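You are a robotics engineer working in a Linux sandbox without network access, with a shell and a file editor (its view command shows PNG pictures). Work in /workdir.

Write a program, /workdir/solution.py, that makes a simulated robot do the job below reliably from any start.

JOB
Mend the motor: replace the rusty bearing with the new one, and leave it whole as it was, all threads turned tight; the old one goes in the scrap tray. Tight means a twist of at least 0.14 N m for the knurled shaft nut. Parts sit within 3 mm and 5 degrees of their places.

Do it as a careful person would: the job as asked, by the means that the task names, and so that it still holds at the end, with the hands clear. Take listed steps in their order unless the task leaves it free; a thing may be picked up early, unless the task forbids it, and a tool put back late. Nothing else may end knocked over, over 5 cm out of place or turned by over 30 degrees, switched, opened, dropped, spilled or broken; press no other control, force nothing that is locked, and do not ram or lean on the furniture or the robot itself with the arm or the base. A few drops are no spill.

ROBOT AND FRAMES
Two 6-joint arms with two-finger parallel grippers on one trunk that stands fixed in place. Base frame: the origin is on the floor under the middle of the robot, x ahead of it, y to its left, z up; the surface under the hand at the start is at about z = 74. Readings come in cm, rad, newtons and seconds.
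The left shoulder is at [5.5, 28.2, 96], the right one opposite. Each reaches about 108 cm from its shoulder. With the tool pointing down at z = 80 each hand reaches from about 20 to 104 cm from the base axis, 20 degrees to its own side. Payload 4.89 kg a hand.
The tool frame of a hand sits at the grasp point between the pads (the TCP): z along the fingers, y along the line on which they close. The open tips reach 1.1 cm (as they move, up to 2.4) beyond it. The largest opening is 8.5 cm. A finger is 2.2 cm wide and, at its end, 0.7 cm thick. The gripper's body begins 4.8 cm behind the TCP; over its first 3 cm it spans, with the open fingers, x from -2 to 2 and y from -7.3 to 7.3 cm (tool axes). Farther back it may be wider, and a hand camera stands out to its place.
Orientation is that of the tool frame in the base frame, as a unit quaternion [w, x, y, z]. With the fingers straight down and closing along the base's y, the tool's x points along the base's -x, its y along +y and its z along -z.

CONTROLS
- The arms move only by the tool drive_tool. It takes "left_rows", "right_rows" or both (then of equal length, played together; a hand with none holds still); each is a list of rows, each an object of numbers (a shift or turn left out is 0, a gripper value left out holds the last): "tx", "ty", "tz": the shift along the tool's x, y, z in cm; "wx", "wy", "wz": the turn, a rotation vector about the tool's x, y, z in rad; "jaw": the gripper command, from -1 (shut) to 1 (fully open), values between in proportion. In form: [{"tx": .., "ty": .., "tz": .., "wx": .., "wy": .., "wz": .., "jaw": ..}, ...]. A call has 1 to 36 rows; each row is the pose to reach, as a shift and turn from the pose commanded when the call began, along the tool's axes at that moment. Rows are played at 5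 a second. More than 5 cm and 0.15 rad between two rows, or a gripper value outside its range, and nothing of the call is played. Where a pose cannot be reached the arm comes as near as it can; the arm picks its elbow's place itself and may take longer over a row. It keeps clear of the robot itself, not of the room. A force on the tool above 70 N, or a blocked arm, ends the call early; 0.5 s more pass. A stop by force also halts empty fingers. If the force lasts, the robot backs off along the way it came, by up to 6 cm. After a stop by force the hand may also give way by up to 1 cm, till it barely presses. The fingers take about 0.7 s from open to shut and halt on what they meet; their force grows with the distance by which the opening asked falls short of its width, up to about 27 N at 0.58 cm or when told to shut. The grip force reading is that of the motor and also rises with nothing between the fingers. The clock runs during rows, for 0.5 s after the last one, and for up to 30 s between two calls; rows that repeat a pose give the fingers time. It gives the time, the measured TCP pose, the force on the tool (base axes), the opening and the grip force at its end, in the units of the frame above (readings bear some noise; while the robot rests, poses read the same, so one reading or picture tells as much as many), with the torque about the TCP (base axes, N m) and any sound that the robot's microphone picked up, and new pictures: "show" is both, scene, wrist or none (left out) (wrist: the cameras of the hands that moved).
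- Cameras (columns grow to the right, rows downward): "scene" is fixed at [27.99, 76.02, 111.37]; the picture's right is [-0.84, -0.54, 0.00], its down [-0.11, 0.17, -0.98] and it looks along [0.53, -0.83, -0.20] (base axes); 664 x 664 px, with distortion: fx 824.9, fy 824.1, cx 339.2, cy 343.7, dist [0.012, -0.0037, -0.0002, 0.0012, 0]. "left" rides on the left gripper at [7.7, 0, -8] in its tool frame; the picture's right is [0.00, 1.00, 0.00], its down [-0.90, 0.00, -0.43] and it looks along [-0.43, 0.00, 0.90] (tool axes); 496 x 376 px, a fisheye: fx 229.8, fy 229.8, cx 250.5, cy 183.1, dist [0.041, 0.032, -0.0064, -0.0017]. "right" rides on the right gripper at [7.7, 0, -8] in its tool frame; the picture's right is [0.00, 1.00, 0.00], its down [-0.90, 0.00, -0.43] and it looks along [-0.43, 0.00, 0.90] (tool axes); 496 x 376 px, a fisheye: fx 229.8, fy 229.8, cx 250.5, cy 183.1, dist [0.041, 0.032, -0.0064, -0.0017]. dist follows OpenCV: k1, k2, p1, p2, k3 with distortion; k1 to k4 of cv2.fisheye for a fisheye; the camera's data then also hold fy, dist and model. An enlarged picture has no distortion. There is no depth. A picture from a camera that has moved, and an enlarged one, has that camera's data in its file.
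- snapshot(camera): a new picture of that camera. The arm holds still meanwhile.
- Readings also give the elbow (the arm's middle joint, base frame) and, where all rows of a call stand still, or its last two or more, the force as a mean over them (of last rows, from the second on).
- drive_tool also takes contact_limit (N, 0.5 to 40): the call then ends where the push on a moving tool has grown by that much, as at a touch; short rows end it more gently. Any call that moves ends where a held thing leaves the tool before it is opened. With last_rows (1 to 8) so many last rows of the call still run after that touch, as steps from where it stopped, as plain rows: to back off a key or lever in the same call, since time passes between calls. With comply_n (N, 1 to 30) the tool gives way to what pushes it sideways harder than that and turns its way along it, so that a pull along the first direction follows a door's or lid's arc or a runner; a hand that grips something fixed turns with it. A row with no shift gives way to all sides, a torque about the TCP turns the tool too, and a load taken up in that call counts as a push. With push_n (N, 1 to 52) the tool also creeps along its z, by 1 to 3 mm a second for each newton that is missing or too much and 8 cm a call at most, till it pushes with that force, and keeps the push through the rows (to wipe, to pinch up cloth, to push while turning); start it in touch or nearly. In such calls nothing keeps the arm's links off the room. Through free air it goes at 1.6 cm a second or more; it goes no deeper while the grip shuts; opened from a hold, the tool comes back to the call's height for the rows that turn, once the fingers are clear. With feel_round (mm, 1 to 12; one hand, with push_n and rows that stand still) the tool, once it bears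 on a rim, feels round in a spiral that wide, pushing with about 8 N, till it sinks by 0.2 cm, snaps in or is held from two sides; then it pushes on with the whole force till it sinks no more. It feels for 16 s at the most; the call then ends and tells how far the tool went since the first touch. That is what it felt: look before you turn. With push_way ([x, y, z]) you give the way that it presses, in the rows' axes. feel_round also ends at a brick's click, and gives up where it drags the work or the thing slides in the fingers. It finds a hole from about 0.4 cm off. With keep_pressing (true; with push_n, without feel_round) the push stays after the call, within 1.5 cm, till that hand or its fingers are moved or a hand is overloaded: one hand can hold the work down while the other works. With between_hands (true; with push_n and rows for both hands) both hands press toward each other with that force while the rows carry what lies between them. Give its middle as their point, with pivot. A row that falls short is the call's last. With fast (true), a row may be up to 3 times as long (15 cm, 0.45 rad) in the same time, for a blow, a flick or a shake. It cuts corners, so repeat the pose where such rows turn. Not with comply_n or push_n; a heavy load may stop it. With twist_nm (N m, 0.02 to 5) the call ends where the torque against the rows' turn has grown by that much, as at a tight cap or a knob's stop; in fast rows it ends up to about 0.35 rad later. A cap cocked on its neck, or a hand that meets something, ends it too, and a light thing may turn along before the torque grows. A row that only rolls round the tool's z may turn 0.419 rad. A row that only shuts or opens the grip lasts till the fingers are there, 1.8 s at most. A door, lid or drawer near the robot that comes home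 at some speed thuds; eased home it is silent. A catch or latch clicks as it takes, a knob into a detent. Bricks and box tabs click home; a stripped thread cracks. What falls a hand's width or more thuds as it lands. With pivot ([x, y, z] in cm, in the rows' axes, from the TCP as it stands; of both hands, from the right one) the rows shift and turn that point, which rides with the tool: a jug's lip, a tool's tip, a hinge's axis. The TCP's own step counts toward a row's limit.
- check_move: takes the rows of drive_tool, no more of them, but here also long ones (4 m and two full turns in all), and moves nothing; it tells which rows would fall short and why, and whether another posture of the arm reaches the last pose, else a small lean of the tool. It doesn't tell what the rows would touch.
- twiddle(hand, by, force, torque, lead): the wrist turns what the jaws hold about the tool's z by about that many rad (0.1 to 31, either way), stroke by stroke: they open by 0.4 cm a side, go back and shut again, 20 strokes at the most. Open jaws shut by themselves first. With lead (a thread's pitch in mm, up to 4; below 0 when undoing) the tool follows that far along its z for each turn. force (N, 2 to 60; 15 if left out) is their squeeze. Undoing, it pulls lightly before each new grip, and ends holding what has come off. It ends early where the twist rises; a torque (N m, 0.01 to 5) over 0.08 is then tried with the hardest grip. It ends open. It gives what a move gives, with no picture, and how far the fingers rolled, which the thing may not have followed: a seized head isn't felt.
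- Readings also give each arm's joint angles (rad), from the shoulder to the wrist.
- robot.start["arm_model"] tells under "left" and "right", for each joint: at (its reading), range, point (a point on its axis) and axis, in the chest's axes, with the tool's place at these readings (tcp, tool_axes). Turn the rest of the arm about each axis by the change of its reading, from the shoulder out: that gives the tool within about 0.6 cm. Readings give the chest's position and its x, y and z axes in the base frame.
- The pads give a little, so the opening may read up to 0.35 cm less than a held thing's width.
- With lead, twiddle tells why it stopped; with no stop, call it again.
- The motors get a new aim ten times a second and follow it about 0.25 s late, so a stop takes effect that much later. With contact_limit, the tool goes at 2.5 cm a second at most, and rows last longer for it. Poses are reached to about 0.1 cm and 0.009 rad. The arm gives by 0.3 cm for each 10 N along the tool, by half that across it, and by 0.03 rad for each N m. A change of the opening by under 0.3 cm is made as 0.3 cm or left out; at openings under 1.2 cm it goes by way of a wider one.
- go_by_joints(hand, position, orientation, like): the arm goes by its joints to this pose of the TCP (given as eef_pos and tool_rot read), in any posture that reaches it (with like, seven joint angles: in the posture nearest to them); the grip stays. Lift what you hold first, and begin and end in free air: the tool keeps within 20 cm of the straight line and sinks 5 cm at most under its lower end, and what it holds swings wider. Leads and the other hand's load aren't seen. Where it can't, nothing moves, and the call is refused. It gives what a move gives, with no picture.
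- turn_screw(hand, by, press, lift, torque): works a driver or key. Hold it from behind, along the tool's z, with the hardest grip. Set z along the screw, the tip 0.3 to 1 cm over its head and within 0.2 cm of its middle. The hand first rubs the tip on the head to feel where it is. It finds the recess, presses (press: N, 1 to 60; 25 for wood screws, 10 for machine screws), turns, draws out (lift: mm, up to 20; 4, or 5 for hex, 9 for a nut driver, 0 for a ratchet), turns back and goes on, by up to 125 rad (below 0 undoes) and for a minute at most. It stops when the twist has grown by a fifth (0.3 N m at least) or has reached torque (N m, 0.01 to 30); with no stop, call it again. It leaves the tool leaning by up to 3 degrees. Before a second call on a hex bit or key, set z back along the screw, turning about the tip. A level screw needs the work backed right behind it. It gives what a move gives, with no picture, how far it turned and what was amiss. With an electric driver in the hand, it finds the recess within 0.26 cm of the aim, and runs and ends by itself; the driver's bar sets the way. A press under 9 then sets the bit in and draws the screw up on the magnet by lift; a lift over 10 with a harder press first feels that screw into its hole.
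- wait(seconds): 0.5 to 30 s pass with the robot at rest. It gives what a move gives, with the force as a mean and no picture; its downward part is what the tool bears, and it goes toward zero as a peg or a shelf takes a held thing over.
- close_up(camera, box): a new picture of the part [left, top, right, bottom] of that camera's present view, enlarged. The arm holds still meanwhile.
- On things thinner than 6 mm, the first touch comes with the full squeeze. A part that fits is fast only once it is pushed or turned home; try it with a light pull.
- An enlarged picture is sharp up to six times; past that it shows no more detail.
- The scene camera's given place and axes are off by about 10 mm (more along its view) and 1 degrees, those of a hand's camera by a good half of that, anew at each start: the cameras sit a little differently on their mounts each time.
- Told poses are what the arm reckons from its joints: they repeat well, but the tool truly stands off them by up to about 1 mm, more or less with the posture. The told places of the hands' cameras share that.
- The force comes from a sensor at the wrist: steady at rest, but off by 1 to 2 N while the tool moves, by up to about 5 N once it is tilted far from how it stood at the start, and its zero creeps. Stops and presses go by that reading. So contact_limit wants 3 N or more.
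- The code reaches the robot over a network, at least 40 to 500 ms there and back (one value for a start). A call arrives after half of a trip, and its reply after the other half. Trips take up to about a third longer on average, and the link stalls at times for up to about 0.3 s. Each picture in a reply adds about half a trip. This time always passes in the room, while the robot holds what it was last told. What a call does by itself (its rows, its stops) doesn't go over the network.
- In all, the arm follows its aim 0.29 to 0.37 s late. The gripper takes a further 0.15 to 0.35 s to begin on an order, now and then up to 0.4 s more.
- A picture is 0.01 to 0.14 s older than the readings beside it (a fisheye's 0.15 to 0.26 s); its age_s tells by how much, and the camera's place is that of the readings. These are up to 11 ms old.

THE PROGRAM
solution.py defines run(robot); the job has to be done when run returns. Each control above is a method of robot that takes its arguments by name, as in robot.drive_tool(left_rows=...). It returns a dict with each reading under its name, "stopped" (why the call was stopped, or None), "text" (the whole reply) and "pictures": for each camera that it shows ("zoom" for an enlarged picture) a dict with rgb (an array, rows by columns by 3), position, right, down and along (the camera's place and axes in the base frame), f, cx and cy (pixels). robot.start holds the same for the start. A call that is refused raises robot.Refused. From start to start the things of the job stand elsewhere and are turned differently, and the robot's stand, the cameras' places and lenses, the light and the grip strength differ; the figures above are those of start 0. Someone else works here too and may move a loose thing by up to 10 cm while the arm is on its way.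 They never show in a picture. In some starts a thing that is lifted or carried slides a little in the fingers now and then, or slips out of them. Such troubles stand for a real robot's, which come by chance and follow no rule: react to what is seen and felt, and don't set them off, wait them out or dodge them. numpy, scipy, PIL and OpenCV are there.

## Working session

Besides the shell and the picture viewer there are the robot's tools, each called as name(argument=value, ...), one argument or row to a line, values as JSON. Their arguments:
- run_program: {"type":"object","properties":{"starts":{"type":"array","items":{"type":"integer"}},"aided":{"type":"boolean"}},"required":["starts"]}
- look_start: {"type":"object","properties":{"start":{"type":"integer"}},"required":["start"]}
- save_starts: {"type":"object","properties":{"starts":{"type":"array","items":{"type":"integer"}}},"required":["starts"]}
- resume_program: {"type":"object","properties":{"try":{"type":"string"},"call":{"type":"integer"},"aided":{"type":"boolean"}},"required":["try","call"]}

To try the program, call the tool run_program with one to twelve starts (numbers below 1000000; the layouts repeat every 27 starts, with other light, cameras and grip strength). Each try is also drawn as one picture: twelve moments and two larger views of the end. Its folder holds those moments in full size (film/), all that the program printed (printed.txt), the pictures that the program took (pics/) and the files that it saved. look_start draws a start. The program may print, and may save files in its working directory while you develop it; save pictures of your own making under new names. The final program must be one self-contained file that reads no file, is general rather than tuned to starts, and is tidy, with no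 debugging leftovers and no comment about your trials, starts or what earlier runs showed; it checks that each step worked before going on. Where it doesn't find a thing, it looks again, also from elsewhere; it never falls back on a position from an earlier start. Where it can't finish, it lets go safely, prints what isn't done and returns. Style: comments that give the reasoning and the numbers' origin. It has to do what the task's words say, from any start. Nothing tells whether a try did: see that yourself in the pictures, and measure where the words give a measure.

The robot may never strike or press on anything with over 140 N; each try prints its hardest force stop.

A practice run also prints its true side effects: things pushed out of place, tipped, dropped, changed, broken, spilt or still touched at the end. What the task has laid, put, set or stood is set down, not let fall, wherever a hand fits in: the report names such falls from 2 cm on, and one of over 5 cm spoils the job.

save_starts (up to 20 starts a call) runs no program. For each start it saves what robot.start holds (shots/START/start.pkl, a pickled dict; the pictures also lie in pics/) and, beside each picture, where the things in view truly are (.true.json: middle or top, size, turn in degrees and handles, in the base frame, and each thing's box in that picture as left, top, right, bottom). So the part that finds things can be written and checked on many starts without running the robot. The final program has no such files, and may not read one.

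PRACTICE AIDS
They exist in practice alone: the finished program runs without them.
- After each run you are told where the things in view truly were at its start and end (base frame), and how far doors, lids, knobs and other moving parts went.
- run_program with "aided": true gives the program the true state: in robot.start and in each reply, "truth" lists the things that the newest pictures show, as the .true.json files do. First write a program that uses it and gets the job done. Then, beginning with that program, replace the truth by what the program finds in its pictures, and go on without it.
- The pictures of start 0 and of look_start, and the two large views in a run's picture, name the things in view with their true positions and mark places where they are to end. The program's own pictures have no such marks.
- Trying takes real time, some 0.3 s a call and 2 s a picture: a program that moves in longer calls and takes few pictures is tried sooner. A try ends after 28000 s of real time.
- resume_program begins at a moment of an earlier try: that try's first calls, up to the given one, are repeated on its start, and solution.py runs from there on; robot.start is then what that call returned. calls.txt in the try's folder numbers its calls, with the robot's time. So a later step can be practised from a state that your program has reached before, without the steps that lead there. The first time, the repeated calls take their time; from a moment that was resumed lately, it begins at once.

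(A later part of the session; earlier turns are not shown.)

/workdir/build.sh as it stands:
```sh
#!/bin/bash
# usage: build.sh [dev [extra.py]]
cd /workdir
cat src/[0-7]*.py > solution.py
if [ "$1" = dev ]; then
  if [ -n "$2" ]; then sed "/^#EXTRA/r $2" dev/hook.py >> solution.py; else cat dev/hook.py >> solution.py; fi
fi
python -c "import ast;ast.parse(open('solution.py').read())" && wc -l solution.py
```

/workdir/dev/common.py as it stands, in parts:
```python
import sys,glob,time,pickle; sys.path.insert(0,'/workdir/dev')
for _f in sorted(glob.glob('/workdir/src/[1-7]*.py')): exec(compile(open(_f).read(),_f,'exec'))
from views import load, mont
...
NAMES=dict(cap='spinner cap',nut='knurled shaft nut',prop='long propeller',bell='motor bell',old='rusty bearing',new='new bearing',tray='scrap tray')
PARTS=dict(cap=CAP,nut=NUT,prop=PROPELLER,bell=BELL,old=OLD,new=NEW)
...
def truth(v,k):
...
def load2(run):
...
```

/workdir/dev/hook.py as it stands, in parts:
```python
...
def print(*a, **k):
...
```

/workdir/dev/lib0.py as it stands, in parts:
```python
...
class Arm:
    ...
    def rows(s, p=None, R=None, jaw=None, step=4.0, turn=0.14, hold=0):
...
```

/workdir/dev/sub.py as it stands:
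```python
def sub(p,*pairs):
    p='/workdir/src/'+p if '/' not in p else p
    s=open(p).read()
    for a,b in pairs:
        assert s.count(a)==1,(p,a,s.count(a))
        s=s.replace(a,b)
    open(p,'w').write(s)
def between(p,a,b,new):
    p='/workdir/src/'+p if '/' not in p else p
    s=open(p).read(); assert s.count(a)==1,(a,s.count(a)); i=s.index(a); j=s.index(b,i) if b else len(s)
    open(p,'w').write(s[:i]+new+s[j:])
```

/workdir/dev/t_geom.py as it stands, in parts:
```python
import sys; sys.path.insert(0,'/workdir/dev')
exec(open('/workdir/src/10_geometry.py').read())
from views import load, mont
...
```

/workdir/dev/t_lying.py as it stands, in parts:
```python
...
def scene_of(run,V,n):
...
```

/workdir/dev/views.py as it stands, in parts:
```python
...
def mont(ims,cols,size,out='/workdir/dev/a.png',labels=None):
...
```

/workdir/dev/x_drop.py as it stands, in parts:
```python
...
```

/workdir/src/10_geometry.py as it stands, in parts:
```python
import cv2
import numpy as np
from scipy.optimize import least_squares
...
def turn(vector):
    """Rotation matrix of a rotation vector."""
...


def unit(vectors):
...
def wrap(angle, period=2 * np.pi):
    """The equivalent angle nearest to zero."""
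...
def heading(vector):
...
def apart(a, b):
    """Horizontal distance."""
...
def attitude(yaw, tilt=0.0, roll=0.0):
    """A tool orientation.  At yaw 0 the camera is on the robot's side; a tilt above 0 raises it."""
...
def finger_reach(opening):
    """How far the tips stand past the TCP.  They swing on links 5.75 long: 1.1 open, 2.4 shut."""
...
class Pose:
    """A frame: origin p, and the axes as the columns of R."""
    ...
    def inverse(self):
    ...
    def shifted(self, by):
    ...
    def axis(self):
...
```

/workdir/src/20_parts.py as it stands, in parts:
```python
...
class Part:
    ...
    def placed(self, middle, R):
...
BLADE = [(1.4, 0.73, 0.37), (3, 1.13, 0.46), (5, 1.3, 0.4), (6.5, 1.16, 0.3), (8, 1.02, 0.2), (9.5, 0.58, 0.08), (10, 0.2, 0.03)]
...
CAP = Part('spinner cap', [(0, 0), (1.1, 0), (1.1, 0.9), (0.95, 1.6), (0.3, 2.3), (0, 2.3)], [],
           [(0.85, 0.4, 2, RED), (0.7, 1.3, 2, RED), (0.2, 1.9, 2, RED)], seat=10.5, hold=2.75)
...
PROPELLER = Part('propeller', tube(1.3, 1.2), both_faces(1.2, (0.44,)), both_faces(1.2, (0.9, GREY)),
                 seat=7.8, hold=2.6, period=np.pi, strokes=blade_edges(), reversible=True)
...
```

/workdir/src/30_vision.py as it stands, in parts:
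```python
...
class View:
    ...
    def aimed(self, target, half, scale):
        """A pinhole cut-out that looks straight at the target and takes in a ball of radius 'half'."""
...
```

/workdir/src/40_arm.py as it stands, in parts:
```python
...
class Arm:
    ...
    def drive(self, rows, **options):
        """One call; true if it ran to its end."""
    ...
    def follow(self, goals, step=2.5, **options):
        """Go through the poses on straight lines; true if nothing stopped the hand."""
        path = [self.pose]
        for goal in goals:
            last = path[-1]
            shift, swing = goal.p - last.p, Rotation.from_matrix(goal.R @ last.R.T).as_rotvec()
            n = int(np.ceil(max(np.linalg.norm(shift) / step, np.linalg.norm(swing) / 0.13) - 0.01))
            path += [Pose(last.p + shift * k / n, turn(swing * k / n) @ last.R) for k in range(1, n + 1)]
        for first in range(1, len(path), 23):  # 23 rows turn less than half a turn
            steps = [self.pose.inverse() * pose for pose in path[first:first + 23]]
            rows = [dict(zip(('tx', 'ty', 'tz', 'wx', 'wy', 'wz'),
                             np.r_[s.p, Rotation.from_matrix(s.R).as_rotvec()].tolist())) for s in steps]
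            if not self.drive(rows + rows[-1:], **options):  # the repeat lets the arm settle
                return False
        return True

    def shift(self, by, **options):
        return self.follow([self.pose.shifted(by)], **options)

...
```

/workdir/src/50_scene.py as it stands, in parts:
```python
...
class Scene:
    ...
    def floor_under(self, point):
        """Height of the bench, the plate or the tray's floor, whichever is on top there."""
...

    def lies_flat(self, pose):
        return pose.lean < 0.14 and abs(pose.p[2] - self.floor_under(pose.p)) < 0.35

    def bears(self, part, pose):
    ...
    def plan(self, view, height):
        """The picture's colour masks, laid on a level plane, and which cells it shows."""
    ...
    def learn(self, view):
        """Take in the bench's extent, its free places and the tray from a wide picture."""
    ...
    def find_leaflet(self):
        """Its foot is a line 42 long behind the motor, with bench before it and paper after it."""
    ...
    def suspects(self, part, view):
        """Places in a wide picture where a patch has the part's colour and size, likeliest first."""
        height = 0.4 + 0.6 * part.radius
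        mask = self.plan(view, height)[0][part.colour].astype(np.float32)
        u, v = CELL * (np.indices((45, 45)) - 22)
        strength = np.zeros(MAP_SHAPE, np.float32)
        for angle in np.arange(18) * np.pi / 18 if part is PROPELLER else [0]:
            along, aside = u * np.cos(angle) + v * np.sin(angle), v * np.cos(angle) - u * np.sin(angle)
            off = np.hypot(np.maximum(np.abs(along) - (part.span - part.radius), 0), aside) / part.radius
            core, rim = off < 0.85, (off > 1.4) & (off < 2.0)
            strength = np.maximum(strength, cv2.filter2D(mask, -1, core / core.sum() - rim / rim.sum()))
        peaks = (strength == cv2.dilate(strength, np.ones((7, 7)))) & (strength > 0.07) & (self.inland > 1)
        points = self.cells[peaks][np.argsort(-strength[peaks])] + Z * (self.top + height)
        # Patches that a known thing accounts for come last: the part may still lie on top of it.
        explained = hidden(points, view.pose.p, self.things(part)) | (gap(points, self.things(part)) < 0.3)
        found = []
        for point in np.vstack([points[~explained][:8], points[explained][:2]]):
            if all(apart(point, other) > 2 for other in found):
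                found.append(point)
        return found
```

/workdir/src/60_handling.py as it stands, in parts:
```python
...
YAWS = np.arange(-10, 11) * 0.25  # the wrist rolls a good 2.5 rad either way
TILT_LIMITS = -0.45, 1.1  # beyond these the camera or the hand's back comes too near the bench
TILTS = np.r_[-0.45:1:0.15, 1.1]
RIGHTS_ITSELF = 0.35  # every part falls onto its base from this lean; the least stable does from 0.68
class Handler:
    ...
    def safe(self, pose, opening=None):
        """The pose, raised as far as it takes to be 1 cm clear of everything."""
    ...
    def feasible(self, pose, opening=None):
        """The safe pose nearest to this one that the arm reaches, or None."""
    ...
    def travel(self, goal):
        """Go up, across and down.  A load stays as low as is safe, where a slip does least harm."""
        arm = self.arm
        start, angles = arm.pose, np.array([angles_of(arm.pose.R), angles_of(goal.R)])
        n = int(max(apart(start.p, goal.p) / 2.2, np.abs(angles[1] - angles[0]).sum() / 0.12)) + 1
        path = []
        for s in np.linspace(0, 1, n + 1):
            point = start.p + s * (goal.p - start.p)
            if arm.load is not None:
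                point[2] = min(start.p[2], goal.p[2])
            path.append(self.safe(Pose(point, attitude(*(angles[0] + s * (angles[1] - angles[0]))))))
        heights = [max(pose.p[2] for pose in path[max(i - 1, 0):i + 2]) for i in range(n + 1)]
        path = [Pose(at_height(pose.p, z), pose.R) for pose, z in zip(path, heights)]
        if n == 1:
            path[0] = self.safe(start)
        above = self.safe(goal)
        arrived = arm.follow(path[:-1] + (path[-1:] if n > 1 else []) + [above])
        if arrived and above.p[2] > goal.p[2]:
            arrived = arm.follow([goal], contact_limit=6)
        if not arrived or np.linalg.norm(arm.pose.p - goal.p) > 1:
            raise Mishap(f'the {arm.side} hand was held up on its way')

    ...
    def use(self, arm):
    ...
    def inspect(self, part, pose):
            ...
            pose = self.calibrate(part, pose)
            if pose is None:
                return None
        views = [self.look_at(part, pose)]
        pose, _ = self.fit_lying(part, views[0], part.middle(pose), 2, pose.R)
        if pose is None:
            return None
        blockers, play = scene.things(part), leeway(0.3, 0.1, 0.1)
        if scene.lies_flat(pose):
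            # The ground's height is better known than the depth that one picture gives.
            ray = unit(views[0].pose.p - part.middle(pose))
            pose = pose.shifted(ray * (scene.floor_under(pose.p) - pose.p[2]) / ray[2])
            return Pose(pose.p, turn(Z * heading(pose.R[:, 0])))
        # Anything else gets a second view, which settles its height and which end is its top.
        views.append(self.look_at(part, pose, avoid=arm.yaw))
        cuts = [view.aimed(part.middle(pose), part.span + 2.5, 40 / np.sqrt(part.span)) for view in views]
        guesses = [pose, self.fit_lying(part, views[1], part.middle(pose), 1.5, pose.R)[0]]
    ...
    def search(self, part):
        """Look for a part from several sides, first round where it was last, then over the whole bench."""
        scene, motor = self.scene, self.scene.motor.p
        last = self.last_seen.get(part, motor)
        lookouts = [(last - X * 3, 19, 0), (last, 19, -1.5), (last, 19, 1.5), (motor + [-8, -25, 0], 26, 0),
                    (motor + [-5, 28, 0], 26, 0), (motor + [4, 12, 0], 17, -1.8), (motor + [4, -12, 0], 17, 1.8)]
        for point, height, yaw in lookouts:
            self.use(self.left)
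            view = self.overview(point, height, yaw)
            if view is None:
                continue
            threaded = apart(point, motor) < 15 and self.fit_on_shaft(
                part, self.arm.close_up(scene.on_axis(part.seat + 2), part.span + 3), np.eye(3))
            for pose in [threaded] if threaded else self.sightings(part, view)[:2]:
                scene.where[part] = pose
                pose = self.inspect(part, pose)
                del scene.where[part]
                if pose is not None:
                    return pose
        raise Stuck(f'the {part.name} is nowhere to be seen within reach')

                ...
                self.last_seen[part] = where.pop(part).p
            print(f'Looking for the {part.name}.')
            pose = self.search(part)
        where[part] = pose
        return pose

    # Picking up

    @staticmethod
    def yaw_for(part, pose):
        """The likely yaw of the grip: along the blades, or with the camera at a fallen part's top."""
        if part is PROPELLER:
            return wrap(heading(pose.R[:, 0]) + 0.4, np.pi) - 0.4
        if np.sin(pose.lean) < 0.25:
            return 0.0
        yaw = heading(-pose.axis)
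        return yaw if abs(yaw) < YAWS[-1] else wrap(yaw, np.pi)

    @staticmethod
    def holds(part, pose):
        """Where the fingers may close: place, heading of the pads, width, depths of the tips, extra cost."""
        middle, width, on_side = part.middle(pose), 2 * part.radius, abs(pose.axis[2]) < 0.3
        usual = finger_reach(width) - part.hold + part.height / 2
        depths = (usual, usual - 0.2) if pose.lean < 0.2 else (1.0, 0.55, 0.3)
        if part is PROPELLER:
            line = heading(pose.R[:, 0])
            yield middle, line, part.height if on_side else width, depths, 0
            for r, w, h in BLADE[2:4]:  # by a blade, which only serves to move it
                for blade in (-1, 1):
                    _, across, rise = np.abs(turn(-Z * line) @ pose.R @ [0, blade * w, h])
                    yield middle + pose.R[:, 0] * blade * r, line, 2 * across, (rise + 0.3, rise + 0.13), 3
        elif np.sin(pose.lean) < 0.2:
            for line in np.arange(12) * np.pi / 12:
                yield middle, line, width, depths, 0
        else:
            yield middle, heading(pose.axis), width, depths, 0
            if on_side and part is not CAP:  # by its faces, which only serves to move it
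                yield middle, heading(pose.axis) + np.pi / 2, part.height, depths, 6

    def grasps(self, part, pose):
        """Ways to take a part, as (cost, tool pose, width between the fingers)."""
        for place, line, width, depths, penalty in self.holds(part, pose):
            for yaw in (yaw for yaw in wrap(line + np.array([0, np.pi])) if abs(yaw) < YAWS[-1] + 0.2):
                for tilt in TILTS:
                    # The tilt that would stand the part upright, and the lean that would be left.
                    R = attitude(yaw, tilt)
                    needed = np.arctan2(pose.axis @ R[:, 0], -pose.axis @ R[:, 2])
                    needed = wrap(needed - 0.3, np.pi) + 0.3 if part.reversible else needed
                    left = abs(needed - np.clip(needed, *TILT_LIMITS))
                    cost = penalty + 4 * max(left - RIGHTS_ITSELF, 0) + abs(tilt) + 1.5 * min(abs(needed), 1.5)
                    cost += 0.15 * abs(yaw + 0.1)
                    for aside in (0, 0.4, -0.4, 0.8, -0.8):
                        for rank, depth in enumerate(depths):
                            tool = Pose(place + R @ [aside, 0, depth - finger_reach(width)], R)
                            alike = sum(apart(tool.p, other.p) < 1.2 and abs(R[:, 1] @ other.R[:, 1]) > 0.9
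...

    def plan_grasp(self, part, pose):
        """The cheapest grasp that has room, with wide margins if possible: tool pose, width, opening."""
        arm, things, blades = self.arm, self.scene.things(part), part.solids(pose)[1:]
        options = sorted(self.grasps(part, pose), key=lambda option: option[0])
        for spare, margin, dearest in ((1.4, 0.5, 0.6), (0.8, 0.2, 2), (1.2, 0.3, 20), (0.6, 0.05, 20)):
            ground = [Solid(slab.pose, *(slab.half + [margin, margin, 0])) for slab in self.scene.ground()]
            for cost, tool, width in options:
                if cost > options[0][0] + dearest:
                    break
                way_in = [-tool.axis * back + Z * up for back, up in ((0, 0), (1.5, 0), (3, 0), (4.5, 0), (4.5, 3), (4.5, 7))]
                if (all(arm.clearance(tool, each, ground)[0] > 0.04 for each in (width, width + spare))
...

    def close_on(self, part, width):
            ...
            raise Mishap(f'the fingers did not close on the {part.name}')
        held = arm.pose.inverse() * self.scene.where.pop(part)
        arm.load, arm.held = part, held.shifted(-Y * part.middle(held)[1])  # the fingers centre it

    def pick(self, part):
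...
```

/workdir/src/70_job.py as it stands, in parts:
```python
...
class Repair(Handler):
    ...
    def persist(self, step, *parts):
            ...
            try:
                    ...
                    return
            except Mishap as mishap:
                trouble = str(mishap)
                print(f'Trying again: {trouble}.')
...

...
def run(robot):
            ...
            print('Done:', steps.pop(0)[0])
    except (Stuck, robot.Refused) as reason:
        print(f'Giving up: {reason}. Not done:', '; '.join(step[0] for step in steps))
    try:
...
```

```bash
cd /workdir && python - <<'E'
import sys; sys.path.insert(0,'dev')
from sub import *
sub('40_arm.py',
("""            if not self.drive(rows + rows[-1:], **options):  # the repeat lets the arm settle
                return False
""","""            if not self.drive(rows + rows[-1:], **options):  # the repeat lets the arm settle
                return False
            miss = self.pose.inverse() * path[first + len(rows) - 1]
            if np.linalg.norm(miss.p) > 1 or Rotation.from_matrix(miss.R).magnitude() > 0.05:
                return False  # out of reach
"""),
("np.linalg.norm(swing) / 0.13) - 0.01))","np.linalg.norm(swing) / 0.12) - 0.01))"))
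sub('60_handling.py',
("""            path.append(self.safe(Pose(point, attitude(*(angles[0] + s * (angles[1] - angles[0]))))))
""","""            pose = Pose(point, attitude(*(angles[0] + s * (angles[1] - angles[0]))))
            path.append(self.feasible(pose) or self.safe(pose))
"""),
("""        if n == 1:
            path[0] = self.safe(start)
        above = self.safe(goal)
        arrived = arm.follow(path[:-1] + (path[-1:] if n > 1 else []) + [above])
""","""        above = self.safe(goal)
        arrived = arm.follow([self.safe(start)] + (path if n > 1 else []) + [above])
"""),
("""        if not arrived or np.linalg.norm(arm.pose.p - goal.p) > 1:
""","""        if not arrived:
"""),
("""        lookouts = [(last - X * 3, 19, 0), (last, 19, -1.5), (last, 19, 1.5), (motor + [-8, -25, 0], 26, 0),
                    (motor + [-5, 28, 0], 26, 0), (motor + [4, 12, 0], 17, -1.8), (motor + [4, -12, 0], 17, 1.8)]
        for point, height, yaw in lookouts:
            self.use(self.left)
""","""        lookouts = [(last - X * 3, 19, 0), (last, 19, -1.5), (last, 19, 1.5)]
        lookouts += [(motor + [x, y, 0], height, yaw) for x, y, height, yaw in (
            (-8, -25, 24, 0), (-5, 25, 24, 0), (4, 12, 17, -1.8), (4, -12, 17, 1.8), (-14, 0, 20, 0),
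            (-10, 45, 24, 1.2), (-10, 55, 24, 0), (-10, -40, 24, -1.2), (-10, -60, 24, 0))]
        for point, height, yaw in lookouts:
            self.use(self.left if point[1] > -25 else self.right)
"""))
between('60_handling.py','''    @staticmethod
    def holds(''',"    def plan_grasp(",
'''    @staticmethod
    def holds(part, pose):
        """Where the fingers may close: place, heading of the pads, roll, width, depths of the tips, cost."""
        middle, width, on_side = part.middle(pose), 2 * part.radius, abs(pose.axis[2]) < 0.3
        usual = finger_reach(width) - part.hold + part.height / 2
        depths = usual - np.array([0, 0.2, 0.4]) if pose.lean < 0.2 else (1.0, 0.55, 0.3)
        if part is PROPELLER:
            line = heading(pose.R[:, 0])
            for skew, roll in product((0, -0.25, 0.25), (0, -0.2, 0.2)):
                yield middle, line + skew, roll, part.height if on_side else width, depths, 3 * abs(skew) + 4 * abs(roll)
            for (r, w, h), blade in product(BLADE[2:4], (-1, 1)):  # by a blade, which only serves to move it
                _, across, rise = np.abs(turn(-Z * line) @ pose.R @ [0, blade * w, h])
                yield middle + pose.R[:, 0] * blade * r, line, 0, 2 * across, rise + np.array([0.9, 0.5, 0.3, 0.15]), 4
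        elif np.sin(pose.lean) < 0.2:
            for line in np.arange(12) * np.pi / 12:
                yield middle, line, 0, width, depths, 0
        else:
            for roll in (0, -0.3, 0.3) if on_side else [0]:
                yield middle, heading(pose.axis), roll, width, depths, 4 * abs(roll)
            if on_side and part is not CAP:  # by its faces, which only serves to move it
                yield middle, heading(pose.axis) + np.pi / 2, 0, part.height, depths, 6

    def grasps(self, part, pose):
        """Ways to take a part, as (cost, tool pose, width between the fingers)."""
        for place, line, roll, width, depths, penalty in self.holds(part, pose):
            yaws = [yaw for yaw in wrap(line + np.array([0, np.pi])) if abs(yaw) < YAWS[-1] + 0.2]
            for yaw, tilt in product(yaws, TILTS):
                # The tilt that would stand the part upright, and the lean that would be left.
                R = attitude(yaw, tilt, roll)
                needed = np.arctan2(pose.axis @ R[:, 0], -pose.axis @ R[:, 2])
                needed = wrap(needed - 0.3, np.pi) + 0.3 if part.reversible else needed
                left = abs(needed - np.clip(needed, *TILT_LIMITS))
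                cost = penalty + 4 * max(left - RIGHTS_ITSELF, 0) + abs(tilt) + 1.5 * min(abs(needed), 1.5)
                cost += 2 * sum(apart(place, other.p) < 2 and R[:, 1] @ other.R[:, 1] > 0.97 for other in self.missed)
                for aside, (rank, depth) in product((0, 0.4, -0.4, 0.8, -0.8), enumerate(depths)):
                    tool = Pose(place + R @ [aside, 0, depth - finger_reach(width)], R)
                    yield cost + 0.15 * abs(yaw + 0.1) + abs(aside) + 0.3 * rank, tool, width

''')
sub('60_handling.py',
("""        held = arm.pose.inverse() * self.scene.where.pop(part)
        arm.load, arm.held = part, held.shifted(-Y * part.middle(held)[1])  # the fingers centre it
""","""        # The pads centre the part, and turn its bore till it lies along them or square to them.
        held = arm.pose.inverse() * self.scene.where.pop(part)
        squared = unit(held.axis * ([1, 0, 1] if abs(held.axis[1]) < 0.7 else Y))
        arm.load, arm.held = part, part.placed(part.middle(held) * [1, 0, 1], turn(np.cross(held.axis, squared)) @ held.R)
"""),
("R[:, 1] @ other.R[:, 1] > 0.97","abs(R[:, 1] @ other.R[:, 1]) > 0.98"))
sub('00_head.py',('import cv2\n','from itertools import product\n\nimport cv2\n'))
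sub('50_scene.py',
("""    def lies_flat(self, pose):
        return pose.lean < 0.14 and abs(pose.p[2] - self.floor_under(pose.p)) < 0.35
""","""    def lies_flat(self, part, pose):
        level_ends = abs(pose.R[2, 0]) * part.span < 0.5
        return pose.lean < 0.14 and level_ends and abs(pose.p[2] - self.floor_under(pose.p)) < 0.35
"""),
("""        mask = self.plan(view, height)[0][part.colour].astype(np.float32)
""","""        masks = self.plan(view, height)[0]
        mask = np.float32(0.6) * masks[[tint[3] for tint in part.tints]].any(0) + np.float32(0.4) * masks[part.colour]
"""))
sub('60_handling.py',("scene.lies_flat(pose)","scene.lies_flat(part, pose)"))
sub('70_job.py',("scene.lies_flat(pose)","scene.lies_flat(part, pose)"),
("""            except Mishap as mishap:
                trouble = str(mishap)""","""            except (Mishap, self.robot.Refused) as mishap:
                trouble = str(mishap)"""),
("    except (Stuck, robot.Refused) as reason:\n        print(f'Giving up","    except Stuck as reason:\n        print(f'Giving up"))
E
sed -i "s#'/workdir/src/\[1-7\]\*.py'#'/workdir/src/[0-7]*.py'#" dev/common.py; python dev/t_grasp.py prop,nut,new,cap 1
```

```text
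Traceback (most recent call last):
  File "<stdin>", line 89, in <module>
  File "/workdir/dev/sub.py", line 5, in sub
    assert s.count(a)==1,(p,a,s.count(a))
           ^^^^^^^^^^^^^
AssertionError: ('/workdir/src/00_head.py', 'import cv2\n', 0)
Traceback (most recent call last):
  File "/workdir/dev/t_grasp.py", line 21, in <module>
    tool,w,o=h.plan_grasp(part,pose);
             ~~~~~~~~~~~~^^^^^^^^^^^
  File "/workdir/src/60_handling.py", line 305, in plan_grasp
    options = sorted(self.grasps(part, pose), key=lambda option: option[0])
  File "/workdir/src/60_handling.py", line 288, in grasps
    for place, line, roll, width, depths, penalty in self.holds(part, pose):
                                                     ~~~~~~~~~~^^^^^^^^^^^^
  File "/workdir/src/60_handling.py", line 272, in holds
    for skew, roll in product((0, -0.25, 0.25), (0, -0.2, 0.2)):
                      ^^^^^^^
NameError: name 'product' is not defined
```

```bash
cd /workdir && python - <<'E'
import sys; sys.path.insert(0,'dev')
from sub import *
sub('10_geometry.py',('import cv2\n','from itertools import product\n\nimport cv2\n'))
sub('50_scene.py',
("""    def lies_flat(self, pose):
        return pose.lean < 0.14 and abs(pose.p[2] - self.floor_under(pose.p)) < 0.35
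""","""    def lies_flat(self, part, pose):
        level_ends = abs(pose.R[2, 0]) * part.span < 0.5
        return pose.lean < 0.14 and level_ends and abs(pose.p[2] - self.floor_under(pose.p)) < 0.35
"""),
("""        mask = self.plan(view, height)[0][part.colour].astype(np.float32)
""","""        masks = self.plan(view, height)[0]
        mask = np.float32(0.6) * masks[[tint[3] for tint in part.tints]].any(0) + np.float32(0.4) * masks[part.colour]
"""))
sub('60_handling.py',("scene.lies_flat(pose)","scene.lies_flat(part, pose)"))
sub('70_job.py',("scene.lies_flat(pose)","scene.lies_flat(part, pose)"),
("""            except Mishap as mishap:
                trouble = str(mishap)""","""            except (Mishap, self.robot.Refused) as mishap:
                trouble = str(mishap)"""),
("    except (Stuck, robot.Refused) as reason:\n        print(f'Giving up","    except Stuck as reason:\n        print(f'Giving up"))
E
python dev/t_grasp.py prop,nut,new,cap 1
cat > dev/t_sus.py <<'E'
import sys; sys.path.insert(0,'dev')
from common import *
from t_lying import scene_of
run,k=sys.argv[1:3]; n0=int(sys.argv[3]); V=load2(run); part=PARTS[k]
ims=[];lab=[]
for n,v in V.items():
    if v.fisheye is not None and n>=n0 and len(ims)<8:
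        s=scene_of(run,V,n); s.where.pop(part,None); s.inland[:]=0; s.teal[:]=0
        for m in V:
            if m<=n and V[m].fisheye is not None: s.learn(V[m])
        s.find_leaflet()
        t=v.truth.get(NAMES[k]); su=s.suspects(part,v)
        print(n,t and t['centre'],np.round(su,0)[:,:2].tolist() if su else [])
        if t: ims.append(v.aimed(np.array(t['centre']),5,30).rgb); lab.append(n)
mont(ims,4,250,labels=lab)
E
python dev/t_sus.py 017_start118 new 216
```

```text
   prop [-2.8 -3.7  1.4] lean 0 -8 -> [-4.95  0.73  1.1 ] [-0.15  0.    0.  ] 2.6 1.2
   prop [2.8 3.  1.4] lean 0 -69 -> [-1.76  4.68  1.1 ] [-1.21  0.    0.  ] 2.6 1.2
FAIL prop [ 6.1 -2.5  0.6] lean 0 head 96
prop tmax 1.7
nut tmax 1.2
new tmax 0.9
FAIL cap [ 0.1 -4.3  1.9] lean 90 head -5
cap tmax 0.7
220 [73.6, -0.8, 75.3] [[79.0, -30.0], [82.0, -30.0], [87.0, -26.0], [78.0, -26.0], [86.0, -30.0], [76.0, 23.0]]
224 [73.6, -0.8, 75.3] [[73.0, -2.0], [76.0, 8.0], [73.0, -22.0], [76.0, 23.0]]
229 [73.6, -0.8, 75.3] [[78.0, 27.0], [65.0, 32.0], [66.0, 30.0], [68.0, 26.0], [84.0, 15.0], [76.0, 10.0], [85.0, 9.0], [97.0, 8.0], [76.0, 23.0]]
235 [73.6, -0.8, 75.3] [[76.0, 28.0], [76.0, 16.0], [88.0, -22.0], [74.0, -16.0], [74.0, -20.0], [76.0, 22.0]]
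239 [73.6, -0.8, 75.3] [[76.0, -10.0], [86.0, 15.0], [76.0, 22.0]]
242 [73.6, -0.8, 75.3] [[73.0, -2.0], [76.0, 0.0], [76.0, 16.0], [84.0, 8.0], [76.0, 10.0], [76.0, 23.0]]
248 [73.6, -0.8, 75.3] [[76.0, -12.0], [68.0, 10.0], [80.0, -10.0], [72.0, -0.0], [76.0, 23.0]]
```

View /workdir/dev/a.png

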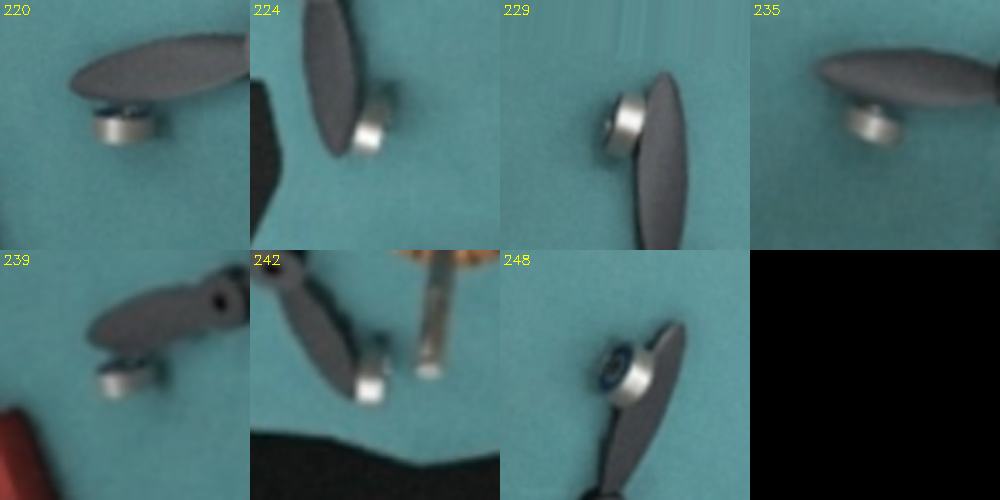

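```bash
cd /workdir && ./build.sh dev dev/x_drop.py
```

```text
1827 solution.py
```

run_program(
  starts=[111,113,116,117,118,119,120,121],
  aided=true,
)

```text
start 111: the program ran to its end; ended at 755 s after 364 calls; force stops 0; side effects: none; picture: runs/018_start111/film.png
truly, at the start (base frame, cm): new bearing middle [77.0, 9.3, 74.5], turned 160.0 degrees; motor bell middle [85.5, 22.5, 80.0], turned -90.0 degrees; long propeller middle [85.5, 22.5, 82.4], turned -90.0 degrees; knurled shaft nut middle [85.5, 22.5, 83.7], turned -90.0 degrees; spinner cap middle [85.5, 22.5, 85.6], turned -90.0 degrees; mend scrap top [85.5, -7.5, 74.4], turned -90.0 degrees; round cell middle [69.5, -31.5, 78.1], turned 90.0 degrees; round cell middle [74.5, -31.5, 78.1], turned 90.0 degrees
truly, at the end (base frame, cm): new bearing middle [85.5, 22.5, 80.7], turned 157.0 degrees; motor bell middle [85.5, 22.5, 80.0], turned -90.0 degrees; long propeller middle [85.5, 22.5, 82.4], turned -90.0 degrees; knurled shaft nut middle [85.5, 22.5, 83.7], turned -13.0 degrees; spinner cap middle [85.5, 22.5, 85.6], turned -120.0 degrees; rusty bearing middle [85.3, -6.9, 74.9], turned -66.0 degrees; mend scrap top [85.5, -7.5, 74.4], turned -90.0 degrees; round cell middle [69.5, -41.5, 78.1], turned 90.0 degrees; round cell middle [69.5, -46.5, 78.1], turned 90.0 degrees; round cell middle [69.5, -36.5, 78.1], turned 90.0 degrees; round cell middle [69.5, -31.5, 78.1], turned 90.0 degrees; round cell middle [74.5, -41.5, 78.1], turned 90.0 degrees; round cell middle [74.5, -46.5, 78.1], turned 90.0 degrees; round cell middle [74.5, -36.5, 78.1], turned 90.0 degrees; cell holder middle [72.0, -39.0, 75.1], turned -90.0 degrees; round cell middle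 [74.5, -31.5, 78.1], turned 90.0 degrees
Trying again: the spinner cap slipped out of the fingers.
Trying again: the shaft nut slipped out of the fingers.
Trying again: the rusty bearing slipped out of the fingers.
calls 364 clock 754.8 real 926

start 113: the program ran to its end; ended at 809 s after 381 calls; force stops 0; side effects: mend nut on the floor; picture: runs/018_start113/film.png
truly, at the start (base frame, cm): new bearing middle [90.0, 9.2, 74.5], turned -20.0 degrees; motor bell middle [85.5, 22.5, 80.0], turned -90.0 degrees; long propeller middle [85.5, 22.5, 82.4], turned -90.0 degrees; knurled shaft nut middle [85.5, 22.5, 83.7], turned -90.0 degrees; spinner cap middle [85.5, 22.5, 85.6], turned -90.0 degrees; mend scrap top [85.5, -7.5, 74.4], turned -90.0 degrees; round cell middle [69.5, -31.5, 78.1], turned 90.0 degrees; round cell middle [74.5, -31.5, 78.1], turned 90.0 degrees; round cell middle [69.5, -36.5, 78.1], turned 90.0 degrees; round cell middle [74.5, -36.5, 78.1], turned 90.0 degrees; round cell middle [69.5, -41.5, 78.1], turned 90.0 degrees; scrap tray middle [85.5, -7.5, 75.4], turned -90.0 degrees
truly, at the end (base frame, cm): new bearing middle [90.0, 9.2, 74.5], turned -20.0 degrees; motor bell middle [85.5, 22.5, 80.0], turned -90.0 degrees; long propeller middle [85.5, 22.5, 82.4], turned -87.0 degrees; spinner cap middle [81.0, 33.0, 75.1], turned -90.0 degrees; mend scrap top [85.5, -7.5, 74.4], turned -90.0 degrees; round cell middle [69.5, -41.5, 78.1], turned 90.0 degrees; round cell middle [69.5, -46.5, 78.1], turned 90.0 degrees; round cell middle [69.5, -36.5, 78.1], turned 90.0 degrees; round cell middle [69.5, -31.5, 78.1], turned 90.0 degrees; round cell middle [74.5, -41.5, 78.1], turned 90.0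 degrees; round cell middle [74.5, -46.5, 78.1], turned 90.0 degrees; round cell middle [74.5, -36.5, 78.1], turned 90.0 degrees; cell holder middle [72.0, -39.0, 75.1], turned -90.0 degrees; round cell middle [74.5, -31.5, 78.1], turned 90.0 degrees
truly, parts that move: brown carton right top flap turns from 90 (shut) to 0 (open) degrees: -0 at the start, -0 to -0 on the way, -0 at the end
Trying again: the shaft nut slipped out of the fingers.
Trying again: there is no room to grip the shaft nut.
Trying again: the fingers did not close on the shaft nut.
Trying again: there is no room to grip the shaft nut.
Trying again: there is no room to grip the shaft nut.
Trying again: there is no room to grip the shaft nut.
Trying again: there is no room to grip the shaft nut.
Trying again: there is no room to grip the shaft nut.
Trying again: there is no room to grip the shaft nut.
Trying again: there is no room to grip the shaft nut.
Giving up: the shaft nut is nowhere to be seen within reach. Not done: take off the shaft nut; take off the propeller; take off the motor bell; put the rusty bearing in the tray; put on the new bearing; put on the motor bell; put on the propeller; put on the shaft nut; put on the spinner cap; set the propeller as it was
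calls 381 clock 808.6 real 1202

start 116: the program ran to its end; ended at 875 s after 368 calls; force stops 0; side effects: none; picture: runs/018_start116/film.png
truly, at the start (base frame, cm): new bearing middle [82.9, 2.9, 74.5], turned 73.0 degrees; motor bell middle [80.5, 12.5, 80.0], turned -90.0 degrees; long propeller middle [80.5, 12.5, 82.4], turned -90.0 degrees; knurled shaft nut middle [80.5, 12.5, 83.7], turned -90.0 degrees; spinner cap middle [80.5, 12.5, 85.6], turned -90.0 degrees; mend scrap top [80.5, -17.5, 74.4], turned -90.0 degrees; round cell middle [64.5, -41.5, 78.1], turned 90.0 degrees; round cell middle [69.5, -41.5, 78.1], turned 90.0 degrees; round cell middle [64.5, -46.5, 78.1], turned 90.0 degrees; round cell middle [69.5, -46.5, 78.1], turned 90.0 degrees; round cell middle [64.5, -51.5, 78.1], turned 90.0 degrees; round cell middle [69.5, -51.5, 78.1], turned 90.0 degrees; cell holder middle [67.0, -49.0, 75.1], turned -90.0 degrees; scrap tray middle [80.5, -17.5, 75.4], turned -90.0 degrees; round cell middle [64.5, -56.5, 78.1], turned 90.0 degrees
truly, at the end (base frame, cm): new bearing middle [80.5, 12.5, 80.7], turned 67.0 degrees; motor bell middle [80.5, 12.5, 80.0], turned -90.0 degrees; long propeller middle [80.5, 12.5, 82.4], turned -90.0 degrees; knurled shaft nut middle [80.5, 12.5, 83.7], turned 131.0 degrees; spinner cap middle [80.5, 12.5, 85.6], turned -73.0 degrees; rusty bearing middle [80.8, -17.0, 74.9], turned -144.0 degrees; mend scrap top [80.5, -17.5, 74.4], turned -90.0 degrees; round cell middle [64.5, -41.5, 78.1], turned 90.0 degrees; round cell middle [64.5, -46.5, 78.1], turned 90.0 degrees; round cell middle [64.5, -51.5, 78.1], turned 90.0 degrees; round cell middle [69.5, -41.5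, 78.1], turned 90.0 degrees; round cell middle [69.5, -46.5, 78.1], turned 90.0 degrees; round cell middle [64.5, -56.5, 78.1], turned 90.0 degrees; round cell middle [69.5, -51.5, 78.1], turned 90.0 degrees; cell holder middle [67.0, -49.0, 75.1], turned -90.0 degrees; round cell middle [69.5, -56.5, 78.1], turned 90.0 degrees
Trying again: the spinner cap slipped out of the fingers.
Trying again: the fingers did not close on the spinner cap.
Trying again: the shaft nut slipped out of the fingers.
Trying again: the propeller slipped out of the fingers.
Trying again: the rusty bearing slipped out of the fingers.
calls 368 clock 874.5 real 1017

start 117: the program ran to its end; ended at 723 s after 355 calls; force stops 0; side effects: none; picture: runs/018_start117/film.png
truly, at the start (base frame, cm): new bearing middle [77.5, 6.6, 74.5], turned 63.0 degrees; motor bell middle [90.5, 17.5, 80.0], turned -90.0 degrees; long propeller middle [90.5, 17.5, 82.4], turned -90.0 degrees; knurled shaft nut middle [90.5, 17.5, 83.7], turned -90.0 degrees; spinner cap middle [90.5, 17.5, 85.6], turned -90.0 degrees; mend scrap top [90.5, -12.5, 74.4], turned -90.0 degrees; round cell middle [74.5, -36.5, 78.1], turned 90.0 degrees; round cell middle [79.5, -36.5, 78.1], turned 90.0 degrees; round cell middle [74.5, -41.5, 78.1], turned 90.0 degrees
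truly, at the end (base frame, cm): motor bell middle [90.5, 17.5, 80.0], turned -90.0 degrees; long propeller middle [90.5, 17.5, 82.4], turned -90.0 degrees; knurled shaft nut middle [90.5, 17.5, 83.7], turned -113.0 degrees; spinner cap middle [90.5, 17.5, 85.6], turned -90.0 degrees; rusty bearing middle [91.0, -11.0, 74.9], turned -106.0 degrees; mend scrap top [90.5, -12.5, 74.4], turned -90.0 degrees; round cell middle [74.5, -41.5, 78.1], turned 90.0 degrees; round cell middle [74.5, -46.5, 78.1], turned 90.0 degrees; round cell middle [74.5, -36.5, 78.1], turned 90.0 degrees; round cell middle [74.5, -51.5, 78.1], turned 90.0 degrees; round cell middle [79.5, -41.5, 78.1], turned 90.0 degrees; round cell middle [79.5, -46.5, 78.1], turned 90.0 degrees; round cell middle [79.5, -36.5, 78.1], turned 90.0 degrees; cell holder middle [77.0, -44.0, 75.1], turned -90.0 degrees; round cell middle [79.5, -51.5, 78.1], turned 90.0 degrees
Trying again: the spinner cap slipped out of the fingers.
Trying again: the motor bell slipped out of the fingers.
Trying again: the propeller slipped out of the fingers.
Trying again: the shaft nut slipped out of the fingers.
calls 355 clock 723.1 real 877

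start 118: the program ran to its end; ended at 657 s after 301 calls; force stops 0; side effects: none; picture: runs/018_start118/film.png
truly, at the start (base frame, cm): new bearing middle [76.5, 3.2, 74.5], turned -2.0 degrees; motor bell middle [80.5, 12.5, 80.0], turned -90.0 degrees; long propeller middle [80.5, 12.5, 82.4], turned -90.0 degrees; knurled shaft nut middle [80.5, 12.5, 83.7], turned -90.0 degrees; spinner cap middle [80.5, 12.5, 85.6], turned -90.0 degrees; mend scrap top [80.5, -17.5, 74.4], turned -90.0 degrees; round cell middle [64.5, -41.5, 78.1], turned 90.0 degrees; round cell middle [69.5, -41.5, 78.1], turned 90.0 degrees; round cell middle [64.5, -46.5, 78.1], turned 90.0 degrees; round cell middle [69.5, -46.5, 78.1], turned 90.0 degrees; round cell middle [64.5, -51.5, 78.1], turned 90.0 degrees; scrap tray middle [80.5, -17.5, 75.4], turned -90.0 degrees; round cell middle [69.5, -51.5, 78.1], turned 90.0 degrees; cell holder middle [67.0, -49.0, 75.1], turned -90.0 degrees
truly, at the end (base frame, cm): new bearing middle [83.9, -9.7, 75.3], turned 149.0 degrees; motor bell middle [70.1, 6.4, 75.8], turned -90.0 degrees; long propeller middle [80.6, 28.9, 74.6], turned -72.0 degrees; knurled shaft nut middle [71.5, 18.5, 74.7], turned -112.0 degrees; spinner cap middle [76.7, 21.0, 75.1], turned -90.0 degrees; rusty bearing middle [80.5, -15.5, 74.9], turned -118.0 degrees; mend scrap top [80.5, -17.5, 74.4], turned -90.0 degrees; round cell middle [64.5, -41.5, 78.1], turned 90.0 degrees; round cell middle [64.5, -46.5, 78.1], turned 90.0 degrees; round cell middle [64.5, -51.5, 78.1], turned 90.0 degrees; round cell middle [69.5, -41.5, 78.1], turned 90.0 degrees; round cell middle [69.5, -46.5, 78.1], turned 90.0 degrees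; round cell middle [64.5, -56.5, 78.1], turned 90.0 degrees; round cell middle [69.5, -51.5, 78.1], turned 90.0 degrees; cell holder middle [67.0, -49.0, 75.1], turned -90.0 degrees; round cell middle [69.5, -56.5, 78.1], turned 90.0 degrees
Trying again: the spinner cap slipped out of the fingers.
Trying again: the new bearing slipped out of the fingers.
Trying again: there is no room to grip the new bearing.
Trying again: there is no room to grip the new bearing.
Trying again: there is no room to grip the new bearing.
Trying again: there is no room to grip the new bearing.
Trying again: there is no room to grip the new bearing.
Trying again: there is no room to grip the new bearing.
Trying again: there is no room to grip the new bearing.
Trying again: there is no room to grip the new bearing.
Trying again: there is no room to grip the new bearing.
Trying again: there is no room to grip the new bearing.
Trying again: there is no room to grip the new bearing.
Trying again: there is no room to grip the new bearing.
Trying again: there is no room to grip the new bearing.
Giving up: there is no room to grip the new bearing. Not done: put on the new bearing; put on the motor bell; put on the propeller; put on the shaft nut; put on the spinner cap; set the propeller as it was
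calls 301 clock 657.1 real 859

start 119: the program ran to its end; ended at 1317 s after 648 calls; force stops 0; side effects: mend cap on the floor; picture: runs/018_start119/film.png
truly, at the start (base frame, cm): new bearing middle [68.0, -12.3, 74.5], turned -164.0 degrees; motor bell middle [80.5, 7.5, 80.0], turned -90.0 degrees; long propeller middle [80.5, 7.5, 82.4], turned -90.0 degrees; knurled shaft nut middle [80.5, 7.5, 83.7], turned -90.0 degrees; spinner cap middle [80.5, 7.5, 85.6], turned -90.0 degrees; mend scrap top [80.5, -22.5, 74.4], turned -90.0 degrees; round cell middle [64.5, -46.5, 78.1], turned 90.0 degrees; round cell middle [69.5, -46.5, 78.1], turned 90.0 degrees; round cell middle [64.5, -51.5, 78.1], turned 90.0 degrees; round cell middle [69.5, -51.5, 78.1], turned 90.0 degrees; round cell middle [64.5, -56.5, 78.1], turned 90.0 degrees; round cell middle [69.5, -56.5, 78.1], turned 90.0 degrees; cell holder middle [67.0, -54.0, 75.1], turned -90.0 degrees; scrap tray middle [80.5, -22.5, 75.4], turned -90.0 degrees; round cell middle [64.5, -61.5, 78.1], turned 90.0 degrees
truly, at the end (base frame, cm): motor bell middle [80.5, 7.6, 80.0], turned -90.0 degrees; long propeller middle [80.5, 7.6, 82.4], turned -90.0 degrees; knurled shaft nut middle [80.5, 7.5, 83.7], turned 146.0 degrees; rusty bearing middle [80.2, -21.0, 74.9], turned -118.0 degrees; mend scrap top [80.5, -22.5, 74.4], turned -90.0 degrees; round cell middle [64.5, -46.5, 78.1], turned 90.0 degrees; round cell middle [64.5, -51.5, 78.1], turned 90.0 degrees; round cell middle [69.5, -46.5, 78.1], turned 90.0 degrees; round cell middle [64.5, -56.5, 78.1], turned 90.0 degrees; round cell middle [69.5, -51.5, 78.1], turned 90.0 degrees; round cell middle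 [69.5, -56.5, 78.1], turned 90.0 degrees; round cell middle [64.5, -61.5, 78.1], turned 90.0 degrees; cell holder middle [67.0, -54.0, 75.1], turned -90.0 degrees; round cell middle [69.5, -61.5, 78.1], turned 90.0 degrees; red tape gun middle [59.8, 67.2, 76.9], turned 5.0 degrees; link frame middle [80.5, -54.0, 74.8], turned -90.0 degrees
truly, parts that move: brown carton right top flap turns from 90 (shut) to 0 (open) degrees: -0 at the start, -0 to -0 on the way, -0 at the end
Trying again: the shaft nut slipped out of the fingers.
Trying again: the new bearing slipped out of the fingers.
Trying again: the spinner cap slipped out of the fingers.
Giving up: the spinner cap is nowhere to be seen within reach. Not done: put on the spinner cap; set the propeller as it was
calls 648 clock 1317.3 real 1659

start 120: the program ran to its end; ended at 444 s after 210 calls; force stops 0; side effects: mend bell on the floor; picture: runs/018_start120/film.png
truly, at the start (base frame, cm): new bearing middle [80.2, 19.9, 74.5], turned 141.0 degrees; motor bell middle [85.5, 7.5, 80.0], turned -90.0 degrees; long propeller middle [85.5, 7.5, 82.4], turned -90.0 degrees; knurled shaft nut middle [85.5, 7.5, 83.7], turned -90.0 degrees; spinner cap middle [85.5, 7.5, 85.6], turned -90.0 degrees; mend scrap top [85.5, -22.5, 74.4], turned -90.0 degrees
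truly, at the end (base frame, cm): new bearing middle [80.2, 19.9, 74.5], turned 141.0 degrees; motor bell middle [9.8, -210.8, 2.8], turned 90.0 degrees; long propeller middle [85.6, 25.5, 74.6], turned -87.0 degrees; knurled shaft nut middle [76.6, 1.6, 74.7], turned -112.0 degrees; spinner cap middle [81.0, -3.0, 75.1], turned -97.0 degrees; rusty bearing middle [85.5, 7.5, 80.7], turned -90.0 degrees; mend scrap top [85.5, -22.5, 74.4], turned -90.0 degrees; round cell middle [69.5, -46.5, 78.1], turned 90.0 degrees; round cell middle [69.5, -51.5, 78.1], turned 90.0 degrees; round cell middle [69.5, -56.5, 78.1], turned 90.0 degrees; round cell middle [74.5, -46.5, 78.1], turned 90.0 degrees; round cell middle [74.5, -51.5, 78.1], turned 90.0 degrees; cell holder middle [72.0, -54.0, 75.1], turned -90.0 degrees; round cell middle [74.5, -56.5, 78.1], turned 90.0 degrees; red tape gun middle [64.9, 67.2, 76.9], turned 5.0 degrees
truly, parts that move: brown carton back top flap turns from 90 (shut) to 0 (open) degrees: 0 at the start, 0 to 0 on the way, 0 at the end; brown carton right wall turns from 90 (shut) to 0 (open) degrees: 2 at the start, 2 to 2 on the way, 2 at the end; brown carton right top flap turns from 90 (shut) to 0 (open) degrees: -0 at the start, -0 to -0 on the way, -0 at the end
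Trying again: the spinner cap slipped out of the fingers.
Trying again: the motor bell slipped out of the fingers.
Giving up: the motor bell is nowhere to be seen within reach. Not done: take off the motor bell; put the rusty bearing in the tray; put on the new bearing; put on the motor bell; put on the propeller; put on the shaft nut; put on the spinner cap; set the propeller as it was
calls 210 clock 443.4 real 567

start 121: the program ran to its end; ended at 1038 s after 436 calls; force stops 0; side effects: none; picture: runs/018_start121/film.png
truly, at the start (base frame, cm): new bearing middle [78.6, -22.7, 74.5], turned 118.0 degrees; motor bell middle [85.5, 7.5, 80.0], turned -90.0 degrees; long propeller middle [85.5, 7.5, 82.4], turned -90.0 degrees; knurled shaft nut middle [85.5, 7.5, 83.7], turned -90.0 degrees; spinner cap middle [85.5, 7.5, 85.6], turned -90.0 degrees; mend scrap top [87.2, -7.5, 74.4], turned -178.0 degrees; round cell middle [69.5, -46.5, 78.1], turned 90.0 degrees; round cell middle [74.5, -46.5, 78.1], turned 90.0 degrees; round cell middle [69.5, -51.5, 78.1], turned 90.0 degrees
truly, at the end (base frame, cm): new bearing middle [85.5, 7.5, 80.7], turned 112.0 degrees; motor bell middle [85.6, 7.5, 80.0], turned -90.0 degrees; long propeller middle [85.5, 7.5, 82.4], turned -90.0 degrees; knurled shaft nut middle [85.5, 7.5, 83.7], turned -2.0 degrees; spinner cap middle [85.5, 7.5, 85.6], turned -62.0 degrees; rusty bearing middle [86.7, -7.6, 74.9], turned -90.0 degrees; mend scrap top [87.2, -7.5, 74.4], turned -178.0 degrees; round cell middle [69.5, -46.5, 78.1], turned 90.0 degrees; round cell middle [69.5, -51.5, 78.1], turned 90.0 degrees; round cell middle [69.5, -56.5, 78.1], turned 90.0 degrees; round cell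 middle [74.5, -46.5, 78.1], turned 90.0 degrees; round cell middle [74.5, -51.5, 78.1], turned 90.0 degrees; round cell middle [69.5, -61.5, 78.1], turned 90.0 degrees; cell holder middle [72.0, -54.0, 75.1], turned -90.0 degrees; round cell middle [74.5, -56.5, 78.1], turned 90.0 degrees; round cell middle [74.5, -61.5, 78.1], turned 90.0 degrees
Trying again: the spinner cap slipped out of the fingers.
Trying again: the shaft nut slipped out of the fingers.
Trying again: the propeller slipped out of the fingers.
Trying again: the new bearing slipped out of the fingers.
calls 436 clock 1037.9 real 1138
```

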